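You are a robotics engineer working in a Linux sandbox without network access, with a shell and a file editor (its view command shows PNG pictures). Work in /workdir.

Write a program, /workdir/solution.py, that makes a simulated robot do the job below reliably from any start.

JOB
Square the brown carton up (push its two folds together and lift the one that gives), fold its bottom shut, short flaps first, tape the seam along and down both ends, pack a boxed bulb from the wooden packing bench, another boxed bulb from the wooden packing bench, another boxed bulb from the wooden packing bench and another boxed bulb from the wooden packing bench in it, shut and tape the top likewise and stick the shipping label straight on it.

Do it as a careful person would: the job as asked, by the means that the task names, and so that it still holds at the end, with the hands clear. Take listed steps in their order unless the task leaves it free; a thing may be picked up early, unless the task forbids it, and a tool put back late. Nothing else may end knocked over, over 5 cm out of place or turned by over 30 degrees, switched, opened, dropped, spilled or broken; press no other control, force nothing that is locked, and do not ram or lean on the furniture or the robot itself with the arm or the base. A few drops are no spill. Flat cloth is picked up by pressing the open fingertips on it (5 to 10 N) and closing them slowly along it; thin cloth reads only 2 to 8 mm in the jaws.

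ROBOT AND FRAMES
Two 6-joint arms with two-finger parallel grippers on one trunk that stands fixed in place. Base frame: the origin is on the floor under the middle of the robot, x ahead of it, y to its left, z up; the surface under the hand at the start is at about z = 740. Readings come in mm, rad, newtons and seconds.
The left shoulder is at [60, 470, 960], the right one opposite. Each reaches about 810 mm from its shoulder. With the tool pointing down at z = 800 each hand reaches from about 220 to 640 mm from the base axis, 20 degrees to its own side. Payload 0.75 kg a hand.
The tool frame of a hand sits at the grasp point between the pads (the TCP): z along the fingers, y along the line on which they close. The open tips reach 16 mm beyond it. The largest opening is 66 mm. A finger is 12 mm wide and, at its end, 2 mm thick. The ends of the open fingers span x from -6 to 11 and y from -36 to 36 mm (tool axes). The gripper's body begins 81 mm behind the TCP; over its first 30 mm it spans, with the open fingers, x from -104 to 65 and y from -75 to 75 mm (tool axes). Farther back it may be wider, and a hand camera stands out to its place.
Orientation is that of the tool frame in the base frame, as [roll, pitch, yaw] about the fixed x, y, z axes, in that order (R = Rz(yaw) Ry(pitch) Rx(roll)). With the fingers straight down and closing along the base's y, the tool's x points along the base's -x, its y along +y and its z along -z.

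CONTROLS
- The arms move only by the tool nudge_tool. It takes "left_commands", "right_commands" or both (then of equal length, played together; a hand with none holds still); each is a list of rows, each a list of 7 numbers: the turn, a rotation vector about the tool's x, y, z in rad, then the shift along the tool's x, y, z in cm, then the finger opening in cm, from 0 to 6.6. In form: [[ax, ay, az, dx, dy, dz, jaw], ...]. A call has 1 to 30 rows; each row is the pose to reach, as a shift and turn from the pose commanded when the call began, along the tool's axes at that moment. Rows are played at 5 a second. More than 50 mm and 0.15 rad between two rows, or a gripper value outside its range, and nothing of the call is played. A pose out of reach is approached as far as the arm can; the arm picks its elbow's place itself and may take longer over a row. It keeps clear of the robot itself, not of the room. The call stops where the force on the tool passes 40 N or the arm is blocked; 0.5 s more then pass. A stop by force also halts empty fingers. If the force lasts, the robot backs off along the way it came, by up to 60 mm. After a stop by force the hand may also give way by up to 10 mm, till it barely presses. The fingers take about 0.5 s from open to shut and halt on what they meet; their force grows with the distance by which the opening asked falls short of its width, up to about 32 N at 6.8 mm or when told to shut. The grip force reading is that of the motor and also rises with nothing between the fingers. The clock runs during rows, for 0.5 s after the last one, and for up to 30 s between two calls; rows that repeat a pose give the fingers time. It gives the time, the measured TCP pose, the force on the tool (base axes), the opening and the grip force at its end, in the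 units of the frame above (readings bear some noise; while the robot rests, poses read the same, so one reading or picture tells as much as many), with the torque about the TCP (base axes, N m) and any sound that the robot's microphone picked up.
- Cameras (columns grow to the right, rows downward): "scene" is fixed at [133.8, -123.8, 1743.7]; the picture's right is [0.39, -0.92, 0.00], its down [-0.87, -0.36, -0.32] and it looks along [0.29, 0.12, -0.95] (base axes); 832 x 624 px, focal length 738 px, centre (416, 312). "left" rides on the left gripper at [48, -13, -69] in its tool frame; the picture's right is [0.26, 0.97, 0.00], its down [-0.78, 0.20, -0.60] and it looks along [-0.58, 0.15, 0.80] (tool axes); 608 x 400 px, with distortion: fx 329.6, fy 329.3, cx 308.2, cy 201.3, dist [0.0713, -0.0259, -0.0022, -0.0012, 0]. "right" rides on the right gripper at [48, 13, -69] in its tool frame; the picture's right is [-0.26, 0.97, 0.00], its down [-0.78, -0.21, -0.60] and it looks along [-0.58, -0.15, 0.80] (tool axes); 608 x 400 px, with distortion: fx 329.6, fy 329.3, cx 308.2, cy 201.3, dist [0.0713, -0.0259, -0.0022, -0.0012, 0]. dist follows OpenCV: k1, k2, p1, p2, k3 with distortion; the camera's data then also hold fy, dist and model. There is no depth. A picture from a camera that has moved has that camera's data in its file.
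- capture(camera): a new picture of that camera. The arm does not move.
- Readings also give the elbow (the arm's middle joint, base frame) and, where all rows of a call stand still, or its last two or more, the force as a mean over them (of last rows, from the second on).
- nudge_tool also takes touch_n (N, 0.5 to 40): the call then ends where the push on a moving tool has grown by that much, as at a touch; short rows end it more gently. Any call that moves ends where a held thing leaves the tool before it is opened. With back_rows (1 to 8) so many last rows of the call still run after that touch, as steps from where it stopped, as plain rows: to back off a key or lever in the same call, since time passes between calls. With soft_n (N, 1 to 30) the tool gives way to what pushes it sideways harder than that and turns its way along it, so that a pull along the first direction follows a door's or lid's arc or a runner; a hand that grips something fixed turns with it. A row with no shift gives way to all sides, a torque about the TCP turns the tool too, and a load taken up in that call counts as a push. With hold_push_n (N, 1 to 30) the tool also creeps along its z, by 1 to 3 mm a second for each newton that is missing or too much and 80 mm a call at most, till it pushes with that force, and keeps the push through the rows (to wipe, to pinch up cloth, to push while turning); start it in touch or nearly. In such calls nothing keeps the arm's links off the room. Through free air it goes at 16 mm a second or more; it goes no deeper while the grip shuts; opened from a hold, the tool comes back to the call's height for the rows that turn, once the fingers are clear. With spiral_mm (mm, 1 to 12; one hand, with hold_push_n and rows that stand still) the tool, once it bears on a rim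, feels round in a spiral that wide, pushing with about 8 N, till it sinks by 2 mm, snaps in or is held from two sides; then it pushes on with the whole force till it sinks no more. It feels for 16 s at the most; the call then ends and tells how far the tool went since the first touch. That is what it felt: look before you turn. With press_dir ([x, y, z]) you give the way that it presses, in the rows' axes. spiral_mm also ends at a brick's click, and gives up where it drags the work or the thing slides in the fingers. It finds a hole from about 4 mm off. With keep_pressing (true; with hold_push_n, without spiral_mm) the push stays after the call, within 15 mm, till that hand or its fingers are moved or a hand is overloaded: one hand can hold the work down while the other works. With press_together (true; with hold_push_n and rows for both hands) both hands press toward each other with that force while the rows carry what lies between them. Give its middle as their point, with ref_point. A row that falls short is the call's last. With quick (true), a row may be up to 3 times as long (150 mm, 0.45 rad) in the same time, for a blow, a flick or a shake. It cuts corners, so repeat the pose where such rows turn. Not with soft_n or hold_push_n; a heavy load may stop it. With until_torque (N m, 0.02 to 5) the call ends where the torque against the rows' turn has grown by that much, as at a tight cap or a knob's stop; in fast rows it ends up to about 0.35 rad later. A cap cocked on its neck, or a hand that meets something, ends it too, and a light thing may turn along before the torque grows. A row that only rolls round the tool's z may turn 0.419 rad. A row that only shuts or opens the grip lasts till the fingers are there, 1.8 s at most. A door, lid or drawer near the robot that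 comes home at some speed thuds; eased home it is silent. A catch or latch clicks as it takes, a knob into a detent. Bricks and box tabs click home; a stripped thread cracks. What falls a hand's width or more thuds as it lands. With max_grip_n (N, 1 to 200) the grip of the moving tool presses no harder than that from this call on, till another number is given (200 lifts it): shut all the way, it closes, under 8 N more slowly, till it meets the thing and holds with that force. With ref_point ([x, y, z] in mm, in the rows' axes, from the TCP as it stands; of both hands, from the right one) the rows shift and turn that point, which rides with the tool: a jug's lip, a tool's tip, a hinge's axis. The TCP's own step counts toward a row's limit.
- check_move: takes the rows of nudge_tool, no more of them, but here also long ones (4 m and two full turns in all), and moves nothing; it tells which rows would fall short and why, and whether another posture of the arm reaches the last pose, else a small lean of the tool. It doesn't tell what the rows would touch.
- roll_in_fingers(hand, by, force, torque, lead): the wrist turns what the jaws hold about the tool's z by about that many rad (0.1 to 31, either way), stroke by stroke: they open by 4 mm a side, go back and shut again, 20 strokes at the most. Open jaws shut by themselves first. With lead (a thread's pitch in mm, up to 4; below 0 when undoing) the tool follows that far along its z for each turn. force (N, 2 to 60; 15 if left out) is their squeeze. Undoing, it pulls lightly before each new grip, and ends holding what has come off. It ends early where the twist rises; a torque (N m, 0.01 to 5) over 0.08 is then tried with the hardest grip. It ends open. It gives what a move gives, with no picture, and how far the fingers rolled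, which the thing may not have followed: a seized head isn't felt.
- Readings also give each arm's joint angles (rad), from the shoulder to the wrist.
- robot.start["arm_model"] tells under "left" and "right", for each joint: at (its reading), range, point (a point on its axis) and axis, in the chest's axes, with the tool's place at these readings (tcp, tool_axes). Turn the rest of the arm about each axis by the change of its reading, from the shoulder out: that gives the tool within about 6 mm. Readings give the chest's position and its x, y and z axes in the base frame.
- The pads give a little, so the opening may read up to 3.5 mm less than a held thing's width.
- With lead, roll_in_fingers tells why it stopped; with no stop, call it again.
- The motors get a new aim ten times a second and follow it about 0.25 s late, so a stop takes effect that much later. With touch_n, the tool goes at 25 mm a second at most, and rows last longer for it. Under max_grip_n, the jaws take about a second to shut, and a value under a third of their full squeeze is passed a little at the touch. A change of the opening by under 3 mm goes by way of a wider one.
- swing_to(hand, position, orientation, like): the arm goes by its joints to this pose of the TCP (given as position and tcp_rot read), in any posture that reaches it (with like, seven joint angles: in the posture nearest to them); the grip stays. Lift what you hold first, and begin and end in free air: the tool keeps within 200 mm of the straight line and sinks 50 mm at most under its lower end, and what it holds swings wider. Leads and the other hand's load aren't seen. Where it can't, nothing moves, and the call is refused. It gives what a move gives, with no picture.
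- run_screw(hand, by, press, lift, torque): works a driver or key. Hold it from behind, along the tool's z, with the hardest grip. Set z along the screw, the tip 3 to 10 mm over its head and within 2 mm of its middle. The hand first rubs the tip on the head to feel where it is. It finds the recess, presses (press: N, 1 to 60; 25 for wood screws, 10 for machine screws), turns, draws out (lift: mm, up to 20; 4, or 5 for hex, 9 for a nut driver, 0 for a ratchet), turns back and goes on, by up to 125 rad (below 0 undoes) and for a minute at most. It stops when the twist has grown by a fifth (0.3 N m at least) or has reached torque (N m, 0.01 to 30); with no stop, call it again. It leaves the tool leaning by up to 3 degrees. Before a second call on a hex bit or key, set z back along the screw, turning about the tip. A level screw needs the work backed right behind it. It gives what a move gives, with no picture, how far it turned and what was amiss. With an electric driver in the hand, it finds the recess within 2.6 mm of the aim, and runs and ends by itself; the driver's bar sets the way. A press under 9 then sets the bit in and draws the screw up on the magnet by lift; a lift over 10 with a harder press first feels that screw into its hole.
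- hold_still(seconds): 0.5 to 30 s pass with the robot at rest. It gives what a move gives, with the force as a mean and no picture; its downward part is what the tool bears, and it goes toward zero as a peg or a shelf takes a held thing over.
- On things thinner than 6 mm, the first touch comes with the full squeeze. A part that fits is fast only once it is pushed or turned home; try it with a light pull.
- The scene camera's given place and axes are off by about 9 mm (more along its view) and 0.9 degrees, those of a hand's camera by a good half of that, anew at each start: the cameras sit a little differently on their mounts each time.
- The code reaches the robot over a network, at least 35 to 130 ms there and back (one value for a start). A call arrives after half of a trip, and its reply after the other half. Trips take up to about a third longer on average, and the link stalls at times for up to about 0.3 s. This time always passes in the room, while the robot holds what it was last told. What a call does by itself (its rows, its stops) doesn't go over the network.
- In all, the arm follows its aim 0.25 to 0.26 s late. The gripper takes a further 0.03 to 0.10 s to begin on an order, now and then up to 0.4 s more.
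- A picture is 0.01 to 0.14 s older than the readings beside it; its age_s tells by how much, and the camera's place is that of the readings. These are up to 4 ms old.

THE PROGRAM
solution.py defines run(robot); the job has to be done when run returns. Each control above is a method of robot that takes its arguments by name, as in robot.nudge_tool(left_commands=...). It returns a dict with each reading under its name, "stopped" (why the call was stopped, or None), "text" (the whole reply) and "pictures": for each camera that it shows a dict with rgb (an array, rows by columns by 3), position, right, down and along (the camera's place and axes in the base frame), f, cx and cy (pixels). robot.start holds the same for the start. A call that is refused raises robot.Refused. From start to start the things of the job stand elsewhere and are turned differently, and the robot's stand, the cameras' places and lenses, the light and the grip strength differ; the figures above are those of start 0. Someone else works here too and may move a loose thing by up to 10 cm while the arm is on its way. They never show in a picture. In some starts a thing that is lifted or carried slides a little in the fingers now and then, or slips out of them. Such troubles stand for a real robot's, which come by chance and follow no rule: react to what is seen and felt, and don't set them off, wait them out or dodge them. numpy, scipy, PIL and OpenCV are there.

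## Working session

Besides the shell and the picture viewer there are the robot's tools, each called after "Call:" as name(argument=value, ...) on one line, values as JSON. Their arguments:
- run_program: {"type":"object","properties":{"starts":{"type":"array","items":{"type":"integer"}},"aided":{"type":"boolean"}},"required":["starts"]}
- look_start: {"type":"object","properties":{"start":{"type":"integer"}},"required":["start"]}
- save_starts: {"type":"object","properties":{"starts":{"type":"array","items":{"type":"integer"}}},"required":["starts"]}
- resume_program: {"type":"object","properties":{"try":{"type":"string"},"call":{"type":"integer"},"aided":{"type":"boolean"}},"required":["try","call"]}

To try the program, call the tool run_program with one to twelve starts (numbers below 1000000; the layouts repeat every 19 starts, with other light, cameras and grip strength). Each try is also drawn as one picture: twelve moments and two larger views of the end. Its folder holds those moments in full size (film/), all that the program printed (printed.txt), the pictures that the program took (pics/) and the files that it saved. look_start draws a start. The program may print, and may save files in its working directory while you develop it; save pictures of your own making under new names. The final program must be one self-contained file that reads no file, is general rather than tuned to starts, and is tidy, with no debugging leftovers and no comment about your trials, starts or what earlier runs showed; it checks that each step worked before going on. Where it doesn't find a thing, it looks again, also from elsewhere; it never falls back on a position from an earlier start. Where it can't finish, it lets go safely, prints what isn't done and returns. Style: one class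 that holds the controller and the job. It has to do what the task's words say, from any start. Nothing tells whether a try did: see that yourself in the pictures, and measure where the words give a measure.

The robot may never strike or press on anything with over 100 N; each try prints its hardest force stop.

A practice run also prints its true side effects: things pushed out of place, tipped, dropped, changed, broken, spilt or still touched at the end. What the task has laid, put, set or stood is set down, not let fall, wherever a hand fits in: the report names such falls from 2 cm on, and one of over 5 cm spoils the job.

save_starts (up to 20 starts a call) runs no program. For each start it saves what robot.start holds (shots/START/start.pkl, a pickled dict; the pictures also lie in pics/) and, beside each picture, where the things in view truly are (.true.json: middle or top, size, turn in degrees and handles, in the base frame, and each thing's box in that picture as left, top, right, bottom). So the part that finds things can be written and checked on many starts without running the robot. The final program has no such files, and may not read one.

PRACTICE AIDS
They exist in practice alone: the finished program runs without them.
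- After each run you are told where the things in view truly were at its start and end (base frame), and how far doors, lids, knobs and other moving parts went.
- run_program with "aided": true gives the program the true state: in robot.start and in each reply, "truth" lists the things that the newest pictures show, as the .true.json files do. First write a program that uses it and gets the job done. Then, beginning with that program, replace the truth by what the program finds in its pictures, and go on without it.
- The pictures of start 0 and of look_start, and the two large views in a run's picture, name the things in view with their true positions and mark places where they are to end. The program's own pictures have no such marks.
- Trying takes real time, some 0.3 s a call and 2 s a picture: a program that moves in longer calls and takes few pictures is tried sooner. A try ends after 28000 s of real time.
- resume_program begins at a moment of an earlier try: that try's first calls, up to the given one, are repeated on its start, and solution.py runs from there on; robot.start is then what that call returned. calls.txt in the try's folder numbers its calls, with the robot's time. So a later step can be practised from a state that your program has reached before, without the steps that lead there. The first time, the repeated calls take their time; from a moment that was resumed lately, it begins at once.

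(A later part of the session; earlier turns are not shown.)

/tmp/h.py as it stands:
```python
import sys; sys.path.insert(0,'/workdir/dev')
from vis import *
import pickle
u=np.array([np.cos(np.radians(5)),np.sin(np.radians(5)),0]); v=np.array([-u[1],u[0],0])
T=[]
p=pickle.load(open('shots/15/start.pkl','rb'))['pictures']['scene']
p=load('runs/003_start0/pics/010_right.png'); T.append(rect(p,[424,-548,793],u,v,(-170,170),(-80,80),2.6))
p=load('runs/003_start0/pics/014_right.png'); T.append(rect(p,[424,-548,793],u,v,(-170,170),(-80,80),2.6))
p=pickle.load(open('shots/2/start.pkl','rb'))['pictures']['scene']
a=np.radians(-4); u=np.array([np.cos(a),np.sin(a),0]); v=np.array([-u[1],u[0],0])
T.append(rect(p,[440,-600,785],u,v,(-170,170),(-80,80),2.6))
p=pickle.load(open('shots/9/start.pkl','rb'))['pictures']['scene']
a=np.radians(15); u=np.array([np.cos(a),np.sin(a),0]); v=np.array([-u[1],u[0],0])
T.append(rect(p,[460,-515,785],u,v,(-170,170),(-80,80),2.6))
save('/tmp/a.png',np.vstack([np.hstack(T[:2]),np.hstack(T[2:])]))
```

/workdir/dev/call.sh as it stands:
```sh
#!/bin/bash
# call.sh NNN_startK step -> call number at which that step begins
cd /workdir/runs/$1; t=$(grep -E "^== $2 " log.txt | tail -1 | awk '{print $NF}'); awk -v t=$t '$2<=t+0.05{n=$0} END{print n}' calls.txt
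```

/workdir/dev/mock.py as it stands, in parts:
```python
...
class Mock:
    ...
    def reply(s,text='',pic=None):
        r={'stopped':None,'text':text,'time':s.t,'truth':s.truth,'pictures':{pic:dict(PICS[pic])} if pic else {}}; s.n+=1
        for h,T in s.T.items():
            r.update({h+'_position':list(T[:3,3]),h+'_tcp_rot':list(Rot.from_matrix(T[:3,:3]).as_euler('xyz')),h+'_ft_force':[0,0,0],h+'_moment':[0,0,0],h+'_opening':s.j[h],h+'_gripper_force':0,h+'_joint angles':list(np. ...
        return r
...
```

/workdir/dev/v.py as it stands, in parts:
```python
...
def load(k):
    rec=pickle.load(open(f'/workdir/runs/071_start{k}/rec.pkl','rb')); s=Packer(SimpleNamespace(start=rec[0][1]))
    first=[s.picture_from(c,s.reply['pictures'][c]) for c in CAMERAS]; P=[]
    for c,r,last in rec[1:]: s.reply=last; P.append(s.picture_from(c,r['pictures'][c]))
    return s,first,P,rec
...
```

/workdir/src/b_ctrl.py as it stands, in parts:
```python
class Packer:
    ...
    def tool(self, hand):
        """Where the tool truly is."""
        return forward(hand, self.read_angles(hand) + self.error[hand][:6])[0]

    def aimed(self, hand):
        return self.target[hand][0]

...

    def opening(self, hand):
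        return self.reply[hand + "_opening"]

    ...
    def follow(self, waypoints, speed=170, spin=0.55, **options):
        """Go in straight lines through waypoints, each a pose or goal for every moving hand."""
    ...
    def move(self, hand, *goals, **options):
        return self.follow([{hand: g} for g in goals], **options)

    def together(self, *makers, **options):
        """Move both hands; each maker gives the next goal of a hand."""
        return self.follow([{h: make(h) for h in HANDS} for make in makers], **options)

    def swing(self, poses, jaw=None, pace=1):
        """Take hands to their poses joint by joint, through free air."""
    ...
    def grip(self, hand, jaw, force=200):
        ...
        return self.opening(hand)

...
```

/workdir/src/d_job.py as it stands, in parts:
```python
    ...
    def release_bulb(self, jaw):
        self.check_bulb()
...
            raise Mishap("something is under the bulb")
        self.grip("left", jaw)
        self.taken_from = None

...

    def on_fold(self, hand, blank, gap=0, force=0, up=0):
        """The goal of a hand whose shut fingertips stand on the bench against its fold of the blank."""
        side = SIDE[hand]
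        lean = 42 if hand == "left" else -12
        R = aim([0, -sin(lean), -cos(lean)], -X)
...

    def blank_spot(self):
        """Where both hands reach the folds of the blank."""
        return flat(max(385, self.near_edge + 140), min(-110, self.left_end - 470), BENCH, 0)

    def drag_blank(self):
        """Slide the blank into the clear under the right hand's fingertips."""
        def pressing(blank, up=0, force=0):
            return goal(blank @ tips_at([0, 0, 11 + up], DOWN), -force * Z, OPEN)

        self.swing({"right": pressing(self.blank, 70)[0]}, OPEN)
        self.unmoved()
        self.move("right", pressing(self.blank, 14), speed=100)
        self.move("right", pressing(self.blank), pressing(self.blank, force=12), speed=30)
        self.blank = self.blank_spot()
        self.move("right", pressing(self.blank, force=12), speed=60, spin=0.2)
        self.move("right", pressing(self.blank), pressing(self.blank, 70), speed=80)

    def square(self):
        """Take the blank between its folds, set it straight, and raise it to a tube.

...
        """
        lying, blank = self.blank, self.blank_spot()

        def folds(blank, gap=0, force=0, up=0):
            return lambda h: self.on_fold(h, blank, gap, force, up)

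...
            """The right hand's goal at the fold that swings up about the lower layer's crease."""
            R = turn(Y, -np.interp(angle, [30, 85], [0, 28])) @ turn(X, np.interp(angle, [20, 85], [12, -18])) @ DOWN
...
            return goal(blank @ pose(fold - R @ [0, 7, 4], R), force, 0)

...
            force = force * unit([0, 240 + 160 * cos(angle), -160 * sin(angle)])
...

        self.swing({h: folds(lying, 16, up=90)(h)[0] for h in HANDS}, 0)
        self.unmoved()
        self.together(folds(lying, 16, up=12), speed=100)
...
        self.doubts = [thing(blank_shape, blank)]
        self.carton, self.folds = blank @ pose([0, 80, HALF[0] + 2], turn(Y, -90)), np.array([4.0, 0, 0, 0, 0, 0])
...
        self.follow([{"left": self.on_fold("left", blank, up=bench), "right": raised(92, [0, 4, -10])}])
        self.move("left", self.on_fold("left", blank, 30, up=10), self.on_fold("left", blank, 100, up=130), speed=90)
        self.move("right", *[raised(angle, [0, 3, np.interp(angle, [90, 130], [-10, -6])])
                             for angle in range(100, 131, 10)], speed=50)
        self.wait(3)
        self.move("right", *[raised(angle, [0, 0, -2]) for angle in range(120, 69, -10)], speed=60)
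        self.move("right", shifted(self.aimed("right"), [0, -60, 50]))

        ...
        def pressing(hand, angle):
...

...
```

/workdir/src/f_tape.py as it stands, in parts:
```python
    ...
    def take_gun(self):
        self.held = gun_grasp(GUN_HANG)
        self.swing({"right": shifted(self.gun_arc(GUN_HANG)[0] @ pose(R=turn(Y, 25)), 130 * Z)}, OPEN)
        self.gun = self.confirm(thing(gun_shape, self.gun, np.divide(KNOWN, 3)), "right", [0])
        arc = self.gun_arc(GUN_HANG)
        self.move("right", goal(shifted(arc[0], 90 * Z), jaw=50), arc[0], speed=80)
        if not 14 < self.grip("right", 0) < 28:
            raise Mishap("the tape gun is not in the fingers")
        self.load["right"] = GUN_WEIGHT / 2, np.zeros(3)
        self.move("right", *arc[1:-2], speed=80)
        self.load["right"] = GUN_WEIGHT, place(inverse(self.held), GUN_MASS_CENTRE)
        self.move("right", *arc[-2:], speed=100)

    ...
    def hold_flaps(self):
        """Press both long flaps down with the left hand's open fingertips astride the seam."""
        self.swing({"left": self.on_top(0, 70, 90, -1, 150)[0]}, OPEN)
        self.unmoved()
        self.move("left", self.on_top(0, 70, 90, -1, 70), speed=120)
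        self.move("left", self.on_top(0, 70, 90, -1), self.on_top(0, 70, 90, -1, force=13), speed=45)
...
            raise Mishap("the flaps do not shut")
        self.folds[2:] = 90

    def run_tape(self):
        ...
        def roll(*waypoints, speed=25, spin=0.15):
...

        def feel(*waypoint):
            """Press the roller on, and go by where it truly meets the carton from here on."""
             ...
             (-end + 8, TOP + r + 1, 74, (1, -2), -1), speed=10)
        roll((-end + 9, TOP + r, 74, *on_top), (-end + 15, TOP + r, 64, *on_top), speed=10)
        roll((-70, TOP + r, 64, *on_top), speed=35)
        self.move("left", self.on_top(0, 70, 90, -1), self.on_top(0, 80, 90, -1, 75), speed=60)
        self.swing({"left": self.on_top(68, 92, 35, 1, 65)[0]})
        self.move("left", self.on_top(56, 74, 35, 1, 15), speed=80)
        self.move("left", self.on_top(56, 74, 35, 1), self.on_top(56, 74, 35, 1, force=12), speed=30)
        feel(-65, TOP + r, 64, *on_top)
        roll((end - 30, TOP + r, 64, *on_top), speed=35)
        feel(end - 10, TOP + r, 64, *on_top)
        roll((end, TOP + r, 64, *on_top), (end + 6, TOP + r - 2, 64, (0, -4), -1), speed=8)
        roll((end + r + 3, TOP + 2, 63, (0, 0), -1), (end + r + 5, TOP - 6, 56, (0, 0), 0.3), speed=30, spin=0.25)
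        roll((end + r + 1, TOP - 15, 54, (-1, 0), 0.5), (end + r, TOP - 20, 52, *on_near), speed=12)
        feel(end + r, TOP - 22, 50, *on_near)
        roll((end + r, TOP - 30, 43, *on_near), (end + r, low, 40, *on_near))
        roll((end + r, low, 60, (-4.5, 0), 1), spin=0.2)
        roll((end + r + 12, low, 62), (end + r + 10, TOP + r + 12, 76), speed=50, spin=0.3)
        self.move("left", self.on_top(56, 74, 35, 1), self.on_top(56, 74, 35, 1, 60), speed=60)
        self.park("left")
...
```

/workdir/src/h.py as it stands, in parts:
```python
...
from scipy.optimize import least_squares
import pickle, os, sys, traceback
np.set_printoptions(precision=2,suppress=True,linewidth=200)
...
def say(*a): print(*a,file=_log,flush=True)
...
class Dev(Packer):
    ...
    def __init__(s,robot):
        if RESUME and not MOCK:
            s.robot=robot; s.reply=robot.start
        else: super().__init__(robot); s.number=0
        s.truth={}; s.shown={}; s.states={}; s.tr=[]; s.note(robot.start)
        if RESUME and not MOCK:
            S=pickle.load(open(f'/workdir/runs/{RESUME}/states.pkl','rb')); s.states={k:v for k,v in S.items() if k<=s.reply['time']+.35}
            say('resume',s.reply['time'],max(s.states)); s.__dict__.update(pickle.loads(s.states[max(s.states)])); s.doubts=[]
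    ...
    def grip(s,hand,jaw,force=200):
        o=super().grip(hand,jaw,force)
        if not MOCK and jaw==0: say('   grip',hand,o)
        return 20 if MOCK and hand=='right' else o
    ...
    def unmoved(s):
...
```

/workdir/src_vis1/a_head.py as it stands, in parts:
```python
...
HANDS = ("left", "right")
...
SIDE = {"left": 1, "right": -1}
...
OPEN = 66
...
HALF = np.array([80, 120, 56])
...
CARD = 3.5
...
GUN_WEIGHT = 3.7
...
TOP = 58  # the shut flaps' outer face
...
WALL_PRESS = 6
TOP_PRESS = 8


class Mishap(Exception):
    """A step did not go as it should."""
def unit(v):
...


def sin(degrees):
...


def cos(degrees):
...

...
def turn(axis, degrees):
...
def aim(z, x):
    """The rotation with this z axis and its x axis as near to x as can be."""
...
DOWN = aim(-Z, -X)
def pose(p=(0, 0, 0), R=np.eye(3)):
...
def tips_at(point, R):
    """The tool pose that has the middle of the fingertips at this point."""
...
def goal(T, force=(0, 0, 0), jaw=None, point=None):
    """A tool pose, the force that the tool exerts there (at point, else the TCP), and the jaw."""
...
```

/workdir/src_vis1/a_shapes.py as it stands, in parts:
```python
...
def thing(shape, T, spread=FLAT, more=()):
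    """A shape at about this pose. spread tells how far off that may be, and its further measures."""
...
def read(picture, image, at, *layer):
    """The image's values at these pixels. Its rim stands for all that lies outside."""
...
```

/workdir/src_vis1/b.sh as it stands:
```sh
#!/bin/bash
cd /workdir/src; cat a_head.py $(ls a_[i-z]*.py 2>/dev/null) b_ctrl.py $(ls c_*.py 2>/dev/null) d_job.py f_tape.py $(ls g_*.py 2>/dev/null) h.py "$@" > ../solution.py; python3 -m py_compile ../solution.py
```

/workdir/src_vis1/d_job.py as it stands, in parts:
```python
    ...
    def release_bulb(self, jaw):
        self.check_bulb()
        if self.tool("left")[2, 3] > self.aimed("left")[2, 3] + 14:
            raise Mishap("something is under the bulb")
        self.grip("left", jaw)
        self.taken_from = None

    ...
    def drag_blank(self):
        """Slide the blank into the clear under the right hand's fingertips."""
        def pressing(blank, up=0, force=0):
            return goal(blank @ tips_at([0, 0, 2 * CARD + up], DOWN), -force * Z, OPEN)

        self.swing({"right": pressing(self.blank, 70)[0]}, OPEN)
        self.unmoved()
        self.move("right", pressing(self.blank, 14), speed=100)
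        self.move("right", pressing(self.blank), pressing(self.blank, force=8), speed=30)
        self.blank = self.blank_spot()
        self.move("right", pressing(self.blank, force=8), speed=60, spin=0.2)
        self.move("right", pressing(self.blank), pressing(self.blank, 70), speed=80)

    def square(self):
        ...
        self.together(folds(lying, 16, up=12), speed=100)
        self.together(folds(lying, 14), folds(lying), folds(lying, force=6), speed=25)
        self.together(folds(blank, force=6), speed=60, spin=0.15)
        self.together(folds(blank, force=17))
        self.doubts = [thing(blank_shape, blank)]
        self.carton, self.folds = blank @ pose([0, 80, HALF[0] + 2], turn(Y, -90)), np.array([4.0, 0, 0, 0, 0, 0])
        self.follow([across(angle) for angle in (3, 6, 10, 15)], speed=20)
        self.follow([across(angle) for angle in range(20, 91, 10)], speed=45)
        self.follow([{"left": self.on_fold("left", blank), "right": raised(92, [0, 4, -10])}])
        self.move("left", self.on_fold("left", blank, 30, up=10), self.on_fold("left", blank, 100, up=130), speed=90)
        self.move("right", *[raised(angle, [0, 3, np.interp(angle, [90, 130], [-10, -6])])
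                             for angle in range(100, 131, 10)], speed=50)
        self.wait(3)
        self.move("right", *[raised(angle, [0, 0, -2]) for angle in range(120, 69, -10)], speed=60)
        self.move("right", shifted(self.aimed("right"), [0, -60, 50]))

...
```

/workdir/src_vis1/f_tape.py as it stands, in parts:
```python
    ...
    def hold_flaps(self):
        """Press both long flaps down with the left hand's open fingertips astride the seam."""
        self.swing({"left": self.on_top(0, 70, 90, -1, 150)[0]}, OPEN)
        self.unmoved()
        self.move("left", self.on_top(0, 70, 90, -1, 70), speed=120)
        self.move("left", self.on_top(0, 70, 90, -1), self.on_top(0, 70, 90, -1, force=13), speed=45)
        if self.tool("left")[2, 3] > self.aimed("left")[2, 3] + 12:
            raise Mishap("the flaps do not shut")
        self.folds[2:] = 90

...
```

```bash
cd /workdir/src; python3 - <<'E'
s=open('d_job.py').read()
a=s.index('    def on_fold('); b=s.index('    def blank_spot(')
s=s[:a]+'''    def on_fold(self, hand, blank, gap=0, force=0, up=0):
        """The goal of a hand whose shut fingertips stand on the bench against its fold of the blank."""
        side = SIDE[hand]
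        lean = 42 if hand == "left" else -12
        R = aim([0, -sin(lean), -cos(lean)], -X)
        return goal(blank @ tips_at([0, side * (203.5 + gap), 1 + up], R), -side * force * blank[:3, 1], 0)

'''+s[b:]
s=s.replace("tips_at([0, 0, 2 * CARD + up], DOWN)","tips_at([0, 0, 11 + up], DOWN)").replace("pressing(self.blank, force=8)","pressing(self.blank, force=12)")
a=s.index('    def square('); b=s.index('        self.follow([{"left": self.on_fold("left", blank), "right": raised(92')
s=s[:a]+'''    def square(self):
        """Take the blank between its folds, set it straight, and raise it to a tube.

        The squeeze only opens it if the left fingertip meets its fold right between the two layers.
        """
        lying, blank = self.blank, self.blank_spot()

        def folds(blank, gap=0, force=0, up=0):
            return lambda h: self.on_fold(h, blank, gap, force, up)

        def raised(angle, force, inward=0):
            """The right hand's goal at the fold that swings up about the lower layer's crease."""
            R = turn(Y, -np.interp(angle, [30, 85], [0, 28])) @ turn(X, np.interp(angle, [20, 85], [12, -18])) @ DOWN
            fold = np.array([0, inward - 40 - 160 * cos(angle), 7 + 160 * sin(angle)])
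            return goal(blank @ pose(fold - R @ [0, 7, 4], R), force, 0)

        def across(angle, force):
            force = force * unit([0, 240 + 160 * cos(angle), -160 * sin(angle)])
            return {"left": self.on_fold("left", blank, 0, force[1], bench + np.interp(angle, [12, 24], [1.3, -0.5])),
                    "right": raised(angle, force - Z, np.interp(angle, [25, 50], [spare, 0]))}

        self.swing({h: folds(lying, 16, up=90)(h)[0] for h in HANDS}, 0)
        self.unmoved()
        self.together(folds(lying, 16, up=12), speed=100)
        self.together(folds(lying, 14), folds(lying, -2), folds(lying, -2, 4), speed=25)
        self.together(folds(blank, -2, 4), speed=60, spin=0.15)
        spare = 4 + self.miss("right")[1] - self.miss("left")[1]
        self.together(folds(blank, 7, up=2), folds(blank, 7, up=-2.5), speed=20)
        bench = self.miss("left")[2] - 2.5
        self.together(folds(blank, 7, up=bench + 1.3), speed=20)
        self.doubts = [thing(blank_shape, blank)]
        self.carton, self.folds = blank @ pose([0, 80, HALF[0] + 2], turn(Y, -90)), np.array([4.0, 0, 0, 0, 0, 0])
        self.follow([across(*stage) for stage in ((2.5, 0), (2.5, 6), (9, 8), (11, 24), (17, 14), (28, 8))], speed=20)
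        if self.miss("left")[1] - self.miss("right")[1] > 6:
            self.follow([across(angle, 6) for angle in (20, 10, 3)], speed=40)
            raise Mishap("the blank does not open")
        self.follow([across(angle, 9) for angle in range(40, 91, 10)], speed=45)
'''+s[b:]
s=s.replace('''self.follow([{"left": self.on_fold("left", blank), "right": raised(92''','''self.follow([{"left": self.on_fold("left", blank, up=bench), "right": raised(92''')
open('d_job.py','w').write(s)
s=open('b_ctrl.py').read()
s=s.replace('''    def opening(self, hand):''','''    def miss(self, hand):
        """How far the tool stands from where it was aimed."""
        return (self.tool(hand) - self.aimed(hand))[:3, 3]

    def opening(self, hand):''')
open('b_ctrl.py','w').write(s)
s=open('d_job.py').read()
s=s.replace('''if self.tool("left")[2, 3] > self.aimed("left")[2, 3] + 14:''','''if self.miss("left")[2] > 14:''')
open('d_job.py','w').write(s)
s=open('f_tape.py').read()
s=s.replace('''if self.tool("left")[2, 3] > self.aimed("left")[2, 3] + 12:''','''if self.miss("left")[2] > 12:''')
open('f_tape.py','w').write(s)
E
cat > t3.py <<'E'
RESUME='076_start14'; UNTIL=6; Dev.QUIET=False
E
./b.sh t3.py; cd ..; sed -n '/== 10/,$p' runs/076_start3/log.txt | cut -c1-200 | head -40
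```

```text
== 10 tape the bottom 454.2
   hover likeliest:1639 103 [4 0] far 103 [4 0]
   T: bbf=50 carton[335 -270 876]y-43t90 fbf=50 ftf=1
   locate carton (388 -214 46) z 876 d [0 1] [0 0 49 48 90 87] fit 0.86 1428
   locate carton (293 -45 14) z 876 d [-101 -51] [1 0 12 19 59 78] fit 0.38 1353
   gun (696 -605 -11) (700 -597 -10)
   confirm gun_s (696 -605 -11) d [-0.   0.2] -0.0 fit 0.66 47 tint 1.0
   grip right 23.8
   gun in hand True 0.9 hang 51.0 at [-221.4   34.   -12.5]
     true [51.6  0.3 -0.9] [-222.6   40.6  -14.3] roller err [ 0.1 -8.1 -1.5]
   gun in hand True 0.9 hang 51.0 at [-221.7   34.   -12.5]
     true [51.2  0.  -0.1] [-221.6   41.   -14. ] roller err [-0.4 -7.2  0.4]
   gun in hand True 0.89 hang 51.2 at [-221.7   34.   -12.6]
     true [51.4  0.1  0.2] [-222.    40.8  -14.3] roller err [-1.2 -7.3  0.7]
   gun in hand True 0.91 hang 51.5 at [-221.9   34.   -12.6]
     true [51.4 -0.2 -0.1] [-222.    41.   -13.9] roller err [-1.3 -6.2  0.8]
   gun in hand True 0.88 hang 51.3 at [-221.7   34.   -12.6]
     true [51.3 -0.2 -0.1] [-222.4   40.9  -13.9] roller err [-1.6 -6.1  0.3]
   gun in hand True 0.89 hang 51.6 at [-221.8   34.   -12.6]
     true [51.6  0.1  0.6] [-222.    41.1  -13.9] roller err [-1.3 -7.3  0.9]
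RETREAT <run_path>.Mishap: the tape gun hangs askew in the fingers ['tape:1326', 'settle_gun:1230']
   locate carton (388 -215 46) z 876 d [0 0] [0 0 49 48 86 87] fit 0.86 1422
   locate carton (388 -215 46) z 876 d [0 0] [0 0 49 48 86 86] fit 0.85 1429
   gun (705 -570 -1) (250 -417 155)
   confirm gun_s (705 -570 -1) d [-0.1 -0.1] -0.2 fit 0.89 74 tint 1.0
   grip right 21.8
   gun in hand True 0.9 hang 50.7 at [-220.4   34.   -12.6]
     true [51.3 -0.   0.3] [-220.6   41.   -14.5] roller err [-0.1 -6.8 -0.4]
   gun in hand True 0.9 hang 50.8 at [-220.7   34.   -12.6]
     true [51.1 -0.  -0.1] [-219.7   40.6  -14.8] roller err [-0.2 -6.5  1.4]
   gun in hand True 0.93 hang 51.2 at [-220.8   34.   -12.7]
     true [51.3 -0.  -0.1] [-220.1   41.   -14.3] roller err [-0.5 -6.9  1.2]
   gun in hand True 0.92 hang 51.2 at [-221.    34.   -12.7]
     true [51.3 -0.2 -0.2] [-219.5   41.5  -14.1] roller err [ 0.1 -6.7  1.6]
   gun in hand True 0.88 hang 51.0 at [-221.    34.   -12.6]
     true [51.3 -0.2 -0.2] [-220.    41.5  -14.1] roller err [ 0.4 -6.7  0.7]
   gun in hand True 0.92 hang 51.2 at [-221.    34.   -12.7]
     true [51.2 -0.2 -0.2] [-220.1   41.3  -14.5] roller err [-1.  -6.4  1.7]
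RETREAT <run_path>.Mishap: the tape gun hangs askew in the fingers ['tape:1326', 'settle_gun:1230']
   locate carton (388 -215 46) z 876 d [0 0] [0 0 49 48 86 87] fit 0.86 1428
```

Call:
resume_program(try="076_start14", call=126, aided=true)

```text
start 14: the program ran to its end; ended at 329 s after 47 calls; force stops 0; side effects: none; picture: runs/079_start14/film.png
truly, at the start (base frame, mm): brown carton middle [440.0, -90.0, 742.0], turned -90.0 degrees; boxed bulb middle [353.0, 120.0, 764.0], turned 3.0 degrees; brown carton inside top [390.0, -90.0, 823.0], turned -90.0 degrees; boxed bulb middle [536.0, 111.0, 764.0], turned -102.0 degrees; boxed bulb middle [485.0, 214.0, 764.0], turned 5.0 degrees; boxed bulb middle [359.0, 215.0, 764.0], turned -4.0 degrees; shipping label middle [625.0, 165.0, 815.0], turned -90.0 degrees; brown carton left bottom flap middle [348.0, -50.0, 748.0], turned to 0.0 degrees (shut 90.0, open 0.0); brown carton front bottom flap middle [344.0, -90.0, 742.0], turned to 0.0 degrees (shut 90.0, open 0.0); brown carton back bottom flap middle [344.0, -250.0, 751.0], turned to 0.0 degrees (shut 90.0, open 0.0); brown carton left wall middle [440.0, -50.0, 748.0], turned to 2.0 degrees (shut 90.0, open 0.0); brown carton back wall middle [440.0, -250.0, 751.0], turned to 178.0 degrees (shut 90.0, open 0.0); label feeder middle [651.0, 165.0, 777.0], turned -90.0 degrees; brown carton left top flap middle [532.0, -50.0, 748.0], turned to 0.0 degrees (shut 90.0, open 0.0); brown carton front top flap middle [536.0, -90.0, 742.0], turned to 0.0 degrees (shut 90.0, open 0.0); brown carton back top flap middle [536.0, -250.0, 751.0], turned to 0.0 degrees (shut 90.0, open 0.0)
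truly, at the end (base frame, mm): brown carton middle [308.0, 15.0, 876.0], turned -90.0 degrees; boxed bulb middle [290.0, 383.0, 764.0], turned 91.0 degrees; brown carton inside top [390.0, 15.0, 926.0], turned -90.0 degrees; boxed bulb middle [363.0, 383.0, 764.0], turned 91.0 degrees; boxed bulb middle [437.0, 383.0, 764.0], turned 91.0 degrees; boxed bulb middle [510.0, 383.0, 764.0], turned 90.0 degrees; shipping label middle [625.0, 165.0, 815.0], turned -90.0 degrees; brown carton right bottom flap middle [389.0, -107.0, 969.0], turned to 0.0 degrees (shut 90.0, open 0.0); brown carton left bottom flap middle [390.0, 137.0, 969.0], turned to 0.0 degrees (shut 90.0, open 0.0); brown carton left wall middle [390.0, 137.0, 876.0], turned to 90.0 degrees (shut 90.0, open 0.0); brown carton right wall middle [389.0, -107.0, 876.0], turned to 90.0 degrees (shut 90.0, open 0.0); brown carton front bottom flap middle [308.0, 15.0, 973.0], turned to 0.1 degrees (shut 90.0, open 0.0); brown carton left top flap middle [390.0, 137.0, 784.0], turned to 0.0 degrees (shut 90.0, open 0.0); brown carton right top flap middle [389.0, -107.0, 784.0], turned to 0.0 degrees (shut 90.0, open 0.0); brown carton back bottom flap middle [471.0, 15.0, 973.0], turned to 0.0 degrees (shut 90.0, open 0.0); brown carton back wall middle [471.0, 15.0, 876.0], turned to 90.0 degrees (shut 90.0, open 0.0)
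truly, parts that move: brown carton left bottom flap turns from 90 (shut) to 0 (open) degrees: 0 at the start, 0 to 0 on the way, 0 at the end; brown carton front bottom flap turns from 90 (shut) to 0 (open) degrees: 0 at the start, 0 to 0.1 on the way, 0.1 at the end; brown carton back bottom flap turns from 90 (shut) to 0 (open) degrees: 0 at the start, 0 to 0 on the way, 0 at the end; brown carton left wall turns from 90 (shut) to 0 (open) degrees: 2 at the start, 2 to 132.2 on the way, 90 at the end; brown carton back wall turns from 90 (shut) to 0 (open) degrees: 178 at the start, 47.8 to 178 on the way, 90 at the end; brown carton left top flap turns from 90 (shut) to 0 (open) degrees: 0 at the start, 0 to 0 on the way, 0 at the end; brown carton front top flap turns from 90 (shut) to 0 (open) degrees: 0 at the start, 0 to 0.1 on the way, 0.1 at the end; brown carton back top flap turns from 90 (shut) to 0 (open) degrees: 0 at the start, 0 to 0.7 on the way, 0.7 at the end
```

```bash
cd /workdir; cut -c1-150 runs/079_start14/log.txt | grep -v 'bring\|work:' | tail -42
```

```text
resume 228.6 228.6
== 5 square the carton up 228.6
t231.6 drag_blank:1011 r [440 -170 837] e[-2 1 0] F[-2 -1 0] j66.0
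   T: bbf=0 btf=0 fbf=0 ftf=0 label[625 165 815]y-90t0 lbf=0 ltf=0 lw=2 rbf=0
   hover likeliest:1651 45 [0 0] far 45 [0 0]
t234.7 drag_blank:1013 r [440 -170 781] e[-2 1 0] F[0 0 1] j66.0
t236.6 drag_blank:1014 r [440 -170 767] e[-2 1 0] F[2 0 19] j65.7
t238.6 drag_blank:1016 r [414 -125 768] e[14 -15 1] F[2 -7 18] j64.6
t240.9 drag_blank:1017 r [398 -110 835] e[-2 0 -2] F[1 0 -2] j66.0
   T: carton[406 -40 742]y-86t0 rtf=0
   locate blank_ (414 -121 4) z 740 d [14 -11] [] fit 1.0 583
   locate blank_ (414 -121 4) z 740 d [-28 50] [] fit 1.0 583
t256.9 square:1040 l [397 109 843] e[0 0 0] F[0 -1 1] j0.0 | r [429 -343 845] e[-2 0 -2] F[0 0 1] j0.0
   hover likeliest:1651 61 [0 0] far 61 [0 0]
t260.2 square:1042 l [398 109 766] e[1 0 2] F[-3 1 2] j0.0 | r [430 -343 769] e[0 1 0] F[1 1 1] j0.0
t262.5 square:1043 l [400 91 753] e[1 0 0] F[-2 8 3] j0.0 | r [430 -325 757] e[1 1 0] F[-2 -6 1] j0.0
t263.7 square:1044 l [398 101 753] e[-2 -1 0] F[-3 5 0] j0.0 | r [398 -315 755] e[-1 0 -2] F[3 -3 -2] j0.0
t265.2 square:1046 l [402 110 753] e[2 -1 2] F[2 0 5] j0.0 | r [398 -324 754] e[-1 0 0] F[-1 -1 8] j0.0
t266.0 square:1048 l [400 112 753] e[0 1 -1] F[1 -1 -2] j0.0 | r [396 -325 756] e[-4 -1 -2] F[2 1 -2] j0.0
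t272.4 square:1051 l [401 102 755] e[2 -2 2] F[-4 13 6] j0.0 | r [402 -296 825] e[2 -2 -1] F[-1 -10 0] j0.0
t277.7 square:1055 l [401 101 753] e[1 -3 1] F[-2 11 0] j0.0 | r [397 -148 917] e[0 7 4] F[-3 -9 14] j0.0
t278.9 square:1056 l [403 104 753] e[4 0 0] F[0 2 0] j0.0 | r [397 -144 916] e[0 6 4] F[-1 -5 17] j0.0
t281.4 square:1057 l [399 205 882] e[0 1 -1] F[2 0 -2] j0.0
t284.4 square:1058 r [388 -49 867] e[-8 4 -8] F[-1 -4 1] j0.0
t292.1 square:1061 r [396 -211 898] e[-2 -1 -4] F[2 2 -2] j0.0
t293.3 square:1062 r [399 -272 950] e[2 -1 -2] F[3 2 -1] j0.0
   T: carton[396 -22 742]y-92t0 lw=84
   locate carton (396 -45 -2) z 822 d [-4 -15] [3 0 0 0 0 0] fit 0.74 1111
   locate blank_ (394 -95 0) z 740 d [-6 15] [] fit 0.36 553
== 6 stand the carton on end 298.1
t306.9 carry:1079 l [396 130 916] e[-1 1 -1] F[0 0 1] j65.5 | r [382 -218 916] e[-2 0 -1] F[0 0 1] j66.0
   hover likeliest:1651 69 [0 4] far 69 [0 4]
t310.4 carry:1081 l [396 115 845] e[0 1 -2] F[-2 1 2] j65.5 | r [384 -203 848] e[0 0 1] F[0 0 1] j66.0
t312.1 carry:1082 l [399 97 845] e[3 3 -2] F[-1 14 1] j65.7 | r [387 -185 848] e[2 -2 1] F[-4 -14 3] j66.0
t316.5 carry:1084 l [412 155 899] e[-1 1 0] F[-3 11 0] j65.7 | r [417 -128 900] e[4 -4 0] F[-2 -12 0] j66.0
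t319.1 carry:1085 l [413 170 880] e[0 1 -1] F[2 -2 -3] j65.5 | r [412 -139 879] e[-1 0 -3] F[2 1 -2] j66.0
t320.5 carry:1086 l [413 191 950] e[0 2 -2] F[1 -2 -3] j65.5 | r [411 -159 948] e[-2 0 -3] F[1 0 -2] j66.0
   T: carton[308 15 876]y-90t90 lw=90
   locate carton (391 14 -0) z 876 d [4 -1] [0 0 -1 -2 3 -1] fit 0.83 1467
   locate carton (356 -61 1) z 822 d [-40 -17] [1 0 0 0 0 0] fit 0.34 1056
== end 328.2
```

```bash
cd /workdir; for k in 1 9; do sed -n '/== 10/,$p' runs/076_start$k/log.txt | cut -c1-150 | grep -v 'hover\|locate' | head -22; done; echo; for r in 072 075; do grep -h 'feel\|gun in\|true \[' runs/${r}_start10/log.txt | cut -c1-120; done; sed -n '/== 10/,$p' runs/076_start17/log.txt | cut -c1-150 | head -16
```

```text
== 10 tape the bottom 453.6
   T: bbf=50 carton[333 -272 876]y-45t90 fbf=50 ftf=1
   gun (725 -602 29) (728 -605 29)
   confirm gun_s (726 -604 29) d [ 0.3 -1.8] -0.2 fit 0.71 65 tint 1.0
   grip right 21.6
   gun in hand True 0.85 hang 56.8 at [-219.8   34.   -12.6]
     true [56.5  0.3 -0.5] [-220.4   35.7  -13. ] roller err [-1.2 -3.   0.3]
   T: bbf=90 carton[330 -270 879]y-45t90 fbf=90 lbf=90 rbf=90
   feel [ 1.1 -3.3  2.2] along -219.8 true roller [4 -136 3] hang,pry [58 -6]
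   feel [1.8 0.1 2.5] along -219.8 true roller [5 -134 3] hang,pry [58 -7]
   T: carton[332 -271 876]y-45t90
   feel [-2.7 -7.   5.1] along -219.8 true roller [-4 -61 69] hang,pry [57 -3]
   feel [-2.8 -1.3 -1.8] along -227.6 true roller [-3 -50 68] hang,pry [57 -3]
   feel [ -3.9  11.7 -10.1] along -227.2 true roller [-2 150 55] hang,pry [57 0]
   feel [ -6.9   9.1 -14.2] along -219.4 true roller [-5 145 45] hang,pry [57 0]
   feel [ -6.6   7.8 -14.7] along -211.6 true roller [-5 140 37] hang,pry [57 0]
   T: carton[348 -284 876]y-42t90
   feel [1.8 1.4 4.6] along -203.8 true roller [0 119 27] hang,pry [56 6]
   >> heard: snap
   T: carton[301 -323 742]y-75t0 ltf=-1 rtf=1
   T: ftf=4
RETREAT <run_path>.Mishap: it is not to be seen ['see_carton:1441', 'find_carton:825', 'find:1623', 'find:813']
== 10 tape the bottom 427.3
   T: bbf=50 carton[328 -273 876]y-44t90 fbf=50 ftf=1
   gun (745 -597 8) (739 -602 8)
   confirm gun_s (745 -596 8) d [0.3 0.9] -0.4 fit 0.93 89 tint 1.0
   grip right 21.7
   T: btf=0
   gun in hand True 0.89 hang 59.1 at [-220.3   34.   -12.1]
     true [58.6  0.   0.3] [-220.2   28.6  -18.8] roller err [-7.4  5.4  4.7]
   T: bbf=90 carton[326 -271 878]y-44t90 fbf=90 lbf=90 rbf=90
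   feel [ 1.6 -0.4  2.9] along -220.3 true roller [-6 -131 5] hang,pry [60 -6]
   T: carton[328 -273 876]y-44t90
   feel [-4.6 -7.1  3.7] along -220.3 true roller [-15 -54 68] hang,pry [59 -2]
   feel [-4.   0.2 -2. ] along -226.4 true roller [-14 -46 69] hang,pry [59 -2]
   feel [ -8.    9.3 -12.5] along -225.7 true roller [-16 148 56] hang,pry [60 0]
   feel [ -6.7   7.8 -13.1] along -217.9 true roller [-15 142 48] hang,pry [60 0]
   feel [ -7.2   8.8 -13.8] along -210.1 true roller [-16 139 41] hang,pry [60 0]
   T: carton[355 -292 876]y-39t90
   feel [ 0.2 -7.8  4.3] along -202.3 true roller [-9 113 27] hang,pry [59 7]
   T: carton[357 -293 876]y-39t90
   feel [ 1.  -2.7  2.6] along -202.3 true roller [-10 116 26] hang,pry [59 6]
   T: carton[360 -294 876]y-38t90
   feel [ 1.1 -1.8  2.7] along -202.3 true roller [-10 118 26] hang,pry [59 6]

   gun in hand fit 0.2 hang 100.5 at [-225.8   34.   -11.3]
     true [  71.5    0.4   -0.  -228.6   31.5  -13.1] roller err [-114.9    1.1   20.7]
   gun in hand fit 0.16 hang 100.8 at [-226.1   34.   -11.8]
     true [  71.6    0.2   -0.1 -228.6   32.   -13. ] roller err [-115.5    1.2   20.6]
   gun in hand fit 0.28 hang 87.3 at [-226.    34.   -12.4]
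     true [  70.6    0.     0.3 -229.3   32.3  -12.9] roller err [-65.5   1.7  22.3]
   gun in hand fit 0.32 hang 98.9 at [-226.8   34.   -11.7]
     true [  60.4   -0.3    0.3 -229.7   32.4  -11.2] roller err [-146.8    2.9   40.5]
   gun in hand fit 0.23 hang 98.6 at [-227.5   34.   -11.4]
     true [  60.    -0.1   -0.3 -229.    31.9  -10.8] roller err [-146.4    2.6   42.5]
   gun in hand fit 0.28 hang 98.9 at [-226.3   34.   -11.6]
     true [  59.9   -0.8   -0.7 -229.6   32.1  -10.4] roller err [-147.6    4.8   40.5]
   gun in hand True 0.85 hang 67.8 at [-218.1   34.   -12.1]
     true [68.6 -0.4  0.2] [-220.1   34.2  -13.7] roller err [ 0.6  1.6 -2.8]
   feel [0.1 1.2 2.4] along -218.1 true roller [4 -138 2] hang,pry [70 -7]
   feel [-4.5 -9.   2.4] along -218.1 true roller [-1 -79 69] hang,pry [70 -7]
   feel [-3.8 -6.8 -2. ] along -222.9 true roller [1 -73 69] hang,pry [70 -6]
   feel [-2.3 -3.4 -1.9] along -222.6 true roller [0 105 69] hang,pry [70 -7]
   feel [ 1.4 -2.4  5.1] along -222.4 true roller [10 131 39] hang,pry [72 7]
   feel [ 0.8 -1.2  2.8] along -222.4 true roller [9 133 36] hang,pry [71 8]
   gun in hand True 0.88 hang 69.4 at [-218.5   34.   -12.2]
     true [70.2 -0.7 -0.3] [-220.7   34.   -14.4] roller err [-0.   2.5 -3. ]
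   feel [0.3 0.9 2.6] along -218.5 true roller [2 -140 1] hang,pry [72 -8]
   feel [-1.6 -5.   0.6] along -218.5 true roller [-11 -70 68] hang,pry [69 -6]
   feel [-3.  -4.2 -3. ] along -221.1 true roller [-10 105 67] hang,pry [69 -7]
   feel [ 2.9 -3.   7.5] along -219.6 true roller [7 130 38] hang,pry [72 8]
   feel [ 1.7 -1.6  5.5] along -219.6 true roller [6 134 33] hang,pry [72 9]
== 10 tape the bottom 425.1
   hover likeliest:1639 74 [0 0] far 74 [0 0]
   T: bbf=50 carton[332 -272 876]y-44t90 fbf=50 ftf=1
   locate carton (389 -214 46) z 876 d [1 1] [0 0 49 49 90 87] fit 0.89 1394
   locate carton (333 -72 -3) z 876 d [-55 -84] [-1 0 22 -2 90 75] fit 0.38 1587
   gun (716 -557 22) (716 -555 22)
   confirm gun_s (718 -557 22) d [ 1.2 -0.1] 0.0 fit 0.95 86 tint 1.0
   grip right 21.6
t474.8 take_gun:1207 r [466 -623 891] e[-102 -42 -78] F[1 0 0] j0.0
   STOP stopped in row 15 (right hand): the held thing left the tool; the commanded pose is now the measured one
RETREAT <run_path>.Mishap: the arm was stopped ['tape:1325', 'take_gun:1207', 'move:1655', 'move:563', 'follow:560', 'play:1588', 'play:536']
   locate carton (389 -214 46) z 876 d [0 0] [0 0 48 49 86 87] fit 0.87 1400
   locate carton (389 -214 46) z 876 d [0 0] [0 0 48 49 86 87] fit 0.88 1400
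   gun (639 -575 39) (637 -574 39)
   confirm gun_s (640 -575 39) d [ 1.3 -0.6] -0.3 fit 0.93 87 tint 1.0
   grip right 21.6
```

```bash
cd /workdir; sed -n '/== 10/,$p' runs/076_start17/log.txt | cut -c1-170 | tail -n +17 | grep -v 'hover\|locate' | head -40; cat runs/076_start17/printed.txt | head; python3 - <<'E'
import re
s=open('/workdir/src/h.py').read()
s=s.replace("""S=pickle.load(open(f'/workdir/runs/{RESUME}/states.pkl','rb')); s.states=""","""S=min((pickle.load(open(f,'rb')) for f in glob.glob(f'/workdir/runs/{RESUME}*/states.pkl')),key=lambda S:min(abs(k-s.reply['time'])+np.linalg.norm(pickle.loads(v).get('sent',{}).get('left',np.eye(4))[:3,3]-s.reply['left_position'])/100 for k,v in S.items())); s.states=""")
s=s.replace("import pickle, os, sys, traceback","import pickle, os, sys, traceback, glob")
s=s.replace("say('   grip',hand,o)","say('   grip',hand,o,s.reply[hand+'_gripper_force'])")
open('/workdir/src/h.py','w').write(s)
E
```

```text
   gun in hand True 0.9 hang 62.1 at [-219.4   34.   -12.2]
     true [63.1 -0.6  0. ] [-219.2   35.4  -17.5] roller err [-1.5  0.9  0.3]
   T: bbf=90 carton[329 -270 878]y-44t90 fbf=90 lbf=90 rbf=90
   feel [ 0.5 -0.2  3.9] along -219.4 true roller [2 -130 5] hang,pry [64 -7]
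   T: carton[331 -271 876]y-44t90
   feel [-2.6 -7.6  4.6] along -219.4 true roller [-8 -56 68] hang,pry [62 -2]
   feel [-4.4 -2.4 -1.8] along -226.7 true roller [-8 -47 68] hang,pry [63 -2]
   feel [ -7.3   9.1 -11.8] along -226.3 true roller [-10 147 56] hang,pry [63 -1]
   feel [ -6.5   7.1 -13.4] along -218.5 true roller [-9 143 47] hang,pry [63 0]
   feel [ -6.5   8.1 -14.1] along -210.8 true roller [-9 139 40] hang,pry [63 -1]
   T: carton[358 -291 876]y-39t90
   feel [-0.6 -7.2  5.4] along -203.0 true roller [-4 113 29] hang,pry [63 6]
   T: carton[363 -293 876]y-38t90
   feel [ 0.6 -3.7  4. ] along -203.0 true roller [-4 116 27] hang,pry [62 6]
   T: carton[373 -298 876]y-36t90
   feel [ 1.1 -7.9  4.2] along -203.0 true roller [-4 111 28] hang,pry [62 6]
   >> heard: snap
   T: btf=1 carton[343 -347 742]y1t0
   T: rtf=1
RETREAT <run_path>.Mishap: it is not to be seen ['see_carton:1441', 'find_carton:825', 'find:1623', 'find:813']
UNREACHABLE left 1 2 [320 0 1121] [ 0.07 -0.18 -0.98] wrist 613.0
RETREAT <run_path>.Mishap: it is not to be seen ['see_carton:1441', 'find_carton:825', 'find:1623', 'find:813']
UNREACHABLE left 1 2 [321 0 1122] [ 0.08 -0.19 -0.98] wrist 613.0
RETREAT <run_path>.Mishap: it is not to be seen ['see_carton:1441', 'find_carton:825', 'find:1623', 'find:813']
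UNREACHABLE left 1 2 [321 0 1122] [ 0.07 -0.18 -0.98] wrist 613.0
FAILED tape the bottom
Trying to tape the bottom: the arm was stopped
Trying to tape the bottom: it is not to be seen
Getting clear: a pose is out of reach
Trying to tape the bottom: it is not to be seen
Getting clear: a pose is out of reach
Trying to tape the bottom: it is not to be seen
Getting clear: a pose is out of reach
```

```bash
cd /workdir/src; python3 - <<'E'
s=open('f_tape.py').read()
s=s.replace('''if not 14 < self.grip("right", 0) < 28:''','''if not 14 < self.grip("right", 0, LOOSE_GRIP) < 28:''')
s=s.replace('''        self.move("right", *arc[1:-2], speed=80)
        self.load["right"] = GUN_WEIGHT, place''','''        self.move("right", *arc[1:-2], speed=80)
        self.grip("right", 0, FIRM_GRIP)
        self.load["right"] = GUN_WEIGHT, place''')
s=s.replace('''        roll((end - 30, TOP + r, 64, *on_top), speed=35)
        feel(end - 10, TOP + r, 64, *on_top)
''','''        roll((end - 30, TOP + r, 64, *on_top), speed=35)
        roll((end - 29, TOP + r, 64, *on_top), speed=15)
''')
open('f_tape.py','w').write(s)
s=open('a_head.py').read()
s=s.replace("TOP_PRESS = 8\n","TOP_PRESS = 8\nLOOSE_GRIP = 14  # lets the gun's handle swivel between the pads\nFIRM_GRIP = 24\n")
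open('a_head.py','w').write(s)
E
cat > t3.py <<'E'
RESUME='076'; UNTIL=10; MAXRETREAT=0
_tg=Dev.take_gun
def tg(s):
    s.grip('right',0); s.grip('right',OPEN); _tg(s)
Dev.take_gun=tg
E
./b.sh t3.py; for k in 3 1; do ../dev/call.sh 076_start$k 10; done
```

```text
212 454.2 s capture
195 453.6 s hold_still
```

```bash
cd /workdir; sed -i "s/'\$2<=t+0.05{/'\$2<=t+0.05 \&\& \$4!=\"capture\"{/" dev/call.sh; for k in 3 1; do dev/call.sh 076_start$k 10; done
```

```text
211 454.2 s hold_still
195 453.6 s hold_still
```

Call:
resume_program(try="076_start3", call=211, aided=true)

```text
start 3: the program ran to its end; ended at 665 s after 87 calls; force stops 0; side effects: none; picture: runs/080_start3/film.png
truly, at the start (base frame, mm): brown carton middle [435.0, -98.0, 742.0], turned -97.0 degrees; boxed bulb middle [343.0, 114.0, 764.0], turned -3.0 degrees; brown carton inside top [386.0, -91.0, 823.0], turned -97.0 degrees; boxed bulb middle [484.0, 110.0, 764.0], turned -158.0 degrees; boxed bulb middle [476.0, 201.0, 764.0], turned 13.0 degrees; boxed bulb middle [336.0, 201.0, 764.0], turned 1.0 degrees; shipping label middle [662.0, 191.0, 815.0], turned -77.0 degrees; brown carton front bottom flap middle [340.0, -85.0, 742.0], turned to 0.0 degrees (shut 90.0, open 0.0); brown carton left bottom flap middle [349.0, -46.0, 748.0], turned to 0.0 degrees (shut 90.0, open 0.0); brown carton left wall middle [441.0, -58.0, 748.0], turned to 2.0 degrees (shut 90.0, open 0.0); brown carton back bottom flap middle [320.0, -244.0, 751.0], turned to 0.0 degrees (shut 90.0, open 0.0); brown carton back wall middle [415.0, -256.0, 751.0], turned to 178.0 degrees (shut 90.0, open 0.0); label feeder middle [688.0, 197.0, 777.0], turned -77.0 degrees; brown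 carton left top flap middle [532.0, -69.0, 748.0], turned to 0.0 degrees (shut 90.0, open 0.0); brown carton front top flap middle [531.0, -110.0, 742.0], turned to 0.0 degrees (shut 90.0, open 0.0); brown carton back top flap middle [511.0, -268.0, 751.0], turned to 0.0 degrees (shut 90.0, open 0.0)
truly, at the end (base frame, mm): brown carton middle [347.0, -280.0, 876.0], turned -41.0 degrees; boxed bulb middle [289.0, 381.0, 764.0], turned 91.0 degrees; brown carton inside top [401.0, -219.0, 926.0], turned -41.0 degrees; boxed bulb middle [361.0, 385.0, 764.0], turned 91.0 degrees; boxed bulb middle [436.0, 385.0, 764.0], turned 91.0 degrees; boxed bulb middle [508.0, 387.0, 764.0], turned -89.0 degrees; shipping label middle [662.0, 191.0, 815.0], turned -77.0 degrees; brown carton left bottom flap middle [340.0, -165.0, 928.0], turned to 89.9 degrees (shut 90.0, open 0.0); brown carton left wall middle [309.0, -138.0, 876.0], turned to 89.9 degrees (shut 90.0, open 0.0); brown carton front bottom flap middle [374.0, -249.0, 932.0], turned to 90.2 degrees (shut 90.0, open 0.0); brown carton right bottom flap middle [462.0, -272.0, 928.0], turned to 89.9 degrees (shut 90.0, open 0.0); brown carton back bottom flap middle [428.0, -188.0, 932.0], turned to 90.2 degrees (shut 90.0, open 0.0); brown carton right wall middle [493.0, -299.0, 876.0], turned to 89.9 degrees (shut 90.0, open 0.0); brown carton back wall middle [455.0, -157.0, 876.0], turned to 90.1 degrees (shut 90.0, open 0.0); brown carton left top flap middle [309.0, -138.0, 784.0], turned to 0.0 degrees (shut 90.0, open 0.0); brown carton front top flap middle [347.0, -280.0, 780.0], turned to 0.9 degrees (shut 90.0, open 0.0)
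truly, parts that move: brown carton front bottom flap turns from 90 (shut) to 0 (open) degrees: 0 at the start, 0 to 90.3 on the way, 90.2 at the end; brown carton left bottom flap turns from 90 (shut) to 0 (open) degrees: 0 at the start, 0 to 96.2 on the way, 89.9 at the end; brown carton left wall turns from 90 (shut) to 0 (open) degrees: 2 at the start, 2 to 132.7 on the way, 89.9 at the end; brown carton back bottom flap turns from 90 (shut) to 0 (open) degrees: 0 at the start, 0 to 90.3 on the way, 90.2 at the end; brown carton back wall turns from 90 (shut) to 0 (open) degrees: 178 at the start, 47.3 to 178 on the way, 90.1 at the end; brown carton left top flap turns from 90 (shut) to 0 (open) degrees: 0 at the start, 0 to 0 on the way, 0 at the end; brown carton front top flap turns from 90 (shut) to 0 (open) degrees: 0 at the start, -0.5 to 5 on the way, 0.9 at the end; brown carton back top flap turns from 90 (shut) to 0 (open) degrees: 0 at the start, -2.8 to 1.4 on the way, -0 at the end
```

```bash
cd /workdir; cut -c1-150 runs/080_start3/log.txt | grep -v 'hover' | tail -42
```

```text
resume 454.2 454.2
== 10 tape the bottom 454.2
   T: bbf=51 carton[314 10 876]y-90t90 fbf=51 ftf=1 label[662 191 815]y-77t0 lbf=87 ltf=0 lw=90 rbf=87 rtf=0
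   T: bbf=50 carton[335 -271 876]y-44t90 fbf=50
   locate carton (388 -215 46) z 876 d [0 0] [0 0 49 48 90 87] fit 0.87 1431
   locate carton (285 -22 14) z 876 d [-108 -27] [1 0 13 57 85 81] fit 0.38 1243
   gun (696 -605 -11) (700 -597 -10)
   grip right 0.0 25.8
   confirm gun_s (696 -605 -11) d [0.1 0.2] -0.1 fit 0.77 71 tint 1.0
   grip right 25.2 13.3
   grip right 21.8 19.8
   gun in hand True 0.86 hang 71.4 at [-219.6   34.   -12.6]
     true [71.9  0.3 -0.2] [-219.2   41.   -14.9] roller err [-0.1 -8.2  0.6]
   T: bbf=90 carton[333 -270 878]y-44t90 fbf=90 lbf=90 rbf=90
   feel [0.3 2.  2. ] along -219.6 true roller [8 -134 2] hang,pry [73 -8]
   T: carton[334 -271 876]y-44t90
   feel [-5.  -7.   2.1] along -219.6 true roller [2 -69 69] hang,pry [73 -6]
   feel [-6.2 -2.3 -1.5] along -223.9 true roller [2 -64 69] hang,pry [74 -7]
   feel [-2.2 -3.9 -2.2] along -223.8 true roller [6 91 69] hang,pry [73 -7]
   T: carton[340 -275 876]y-43t90
   feel [ 1.  -5.   6.2] along -223.8 true roller [13 128 43] hang,pry [75 6]
   T: carton[342 -276 876]y-42t90
   feel [ 1.3 -2.1  3. ] along -223.8 true roller [15 132 39] hang,pry [75 6]
   >> heard: snap
   T: carton[347 -280 876]y-41t90
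   locate carton (398 -222 48) z 876 d [6 -3] [0 0 90 90 90 90] fit 0.69 1360
   locate carton (397 -222 48) z 876 d [8 -7] [0 0 80 81 92 85] fit 0.73 1500
   tape shows True
== end 664.3
```

```bash
cd /workdir; for k in 9 14; do sed -n '/== 1 /,/== 5/p' runs/076_start$k/log.txt | cut -c1-170 ; done; grep -l 'left the tool' runs/*/log.txt; grep -h 'left the tool' runs/*/log.txt | cut -c1-100 | sort | uniq -c
```

```text
== 1 move the bulbs out of the way 121.1
   confirm bulb_ (350 188 23) d [-0.1  0.2] -0.1 fit 1.0 35 tint 0.96
   grip left 47.1
== 2 move the bulbs out of the way 138.2
   confirm bulb_ (466 152 1) d [0.5 0.3] -0.3 fit 0.97 37 tint 0.89
   grip left 47.1
== 3 move the bulbs out of the way 157.2
   confirm bulb_ (350 86 9) d [ 0.4 -0.2] -0.1 fit 1.0 36 tint 0.93
   grip left 47.1
== 4 move the bulbs out of the way 176.0
   confirm bulb_ (488 75 2) d [ 1.  -0.2] -0.1 fit 1.0 36 tint 0.96
   grip left 47.1
== 5 square the carton up 194.0
== 1 move the bulbs out of the way 118.9
   confirm bulb_ (363 214 176) d [0.3 0.1] -0.4 fit 1.0 34 tint 0.96
   grip left 47.1
== 2 move the bulbs out of the way 135.8
   confirm bulb_ (489 212 5) d [ 0.6 -0. ] -0.3 fit 1.0 33 tint 0.93
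   grip left 0.0
RETREAT <run_path>.Mishap: the bulb is not in the fingers ['pick_bulb:929', 'check_bulb:936']
   confirm bulb_ (448 270 34) d [1.3 0.2] -0.2 fit 1.0 33 tint 0.93
   grip left 47.2
== 3 move the bulbs out of the way 183.8
   confirm bulb_ (357 119 3) d [1.4 0.3] -0.4 fit 1.0 35 tint 0.93
   grip left 47.1
== 4 move the bulbs out of the way 201.5
   confirm bulb_ (540 109 78) d [ 1.9 -0.2] 0.4 fit 0.97 35 tint 0.92
   grip left 51.1
== 5 square the carton up 228.6
runs/023_start10/log.txt
runs/024_start10/log.txt
runs/076_start17/log.txt
      1    STOP stopped in row 14 (left hand): the held thing left the tool; the commanded pose 
      1    STOP stopped in row 15 (right hand): the held thing left the tool; the commanded pose is now the 
      1    STOP stopped in row 7 (left hand): the held thing left the tool; the commanded pose i
      1    STOP stopped in row 9 (right hand): the held thing left the tool; the commanded pose 
```

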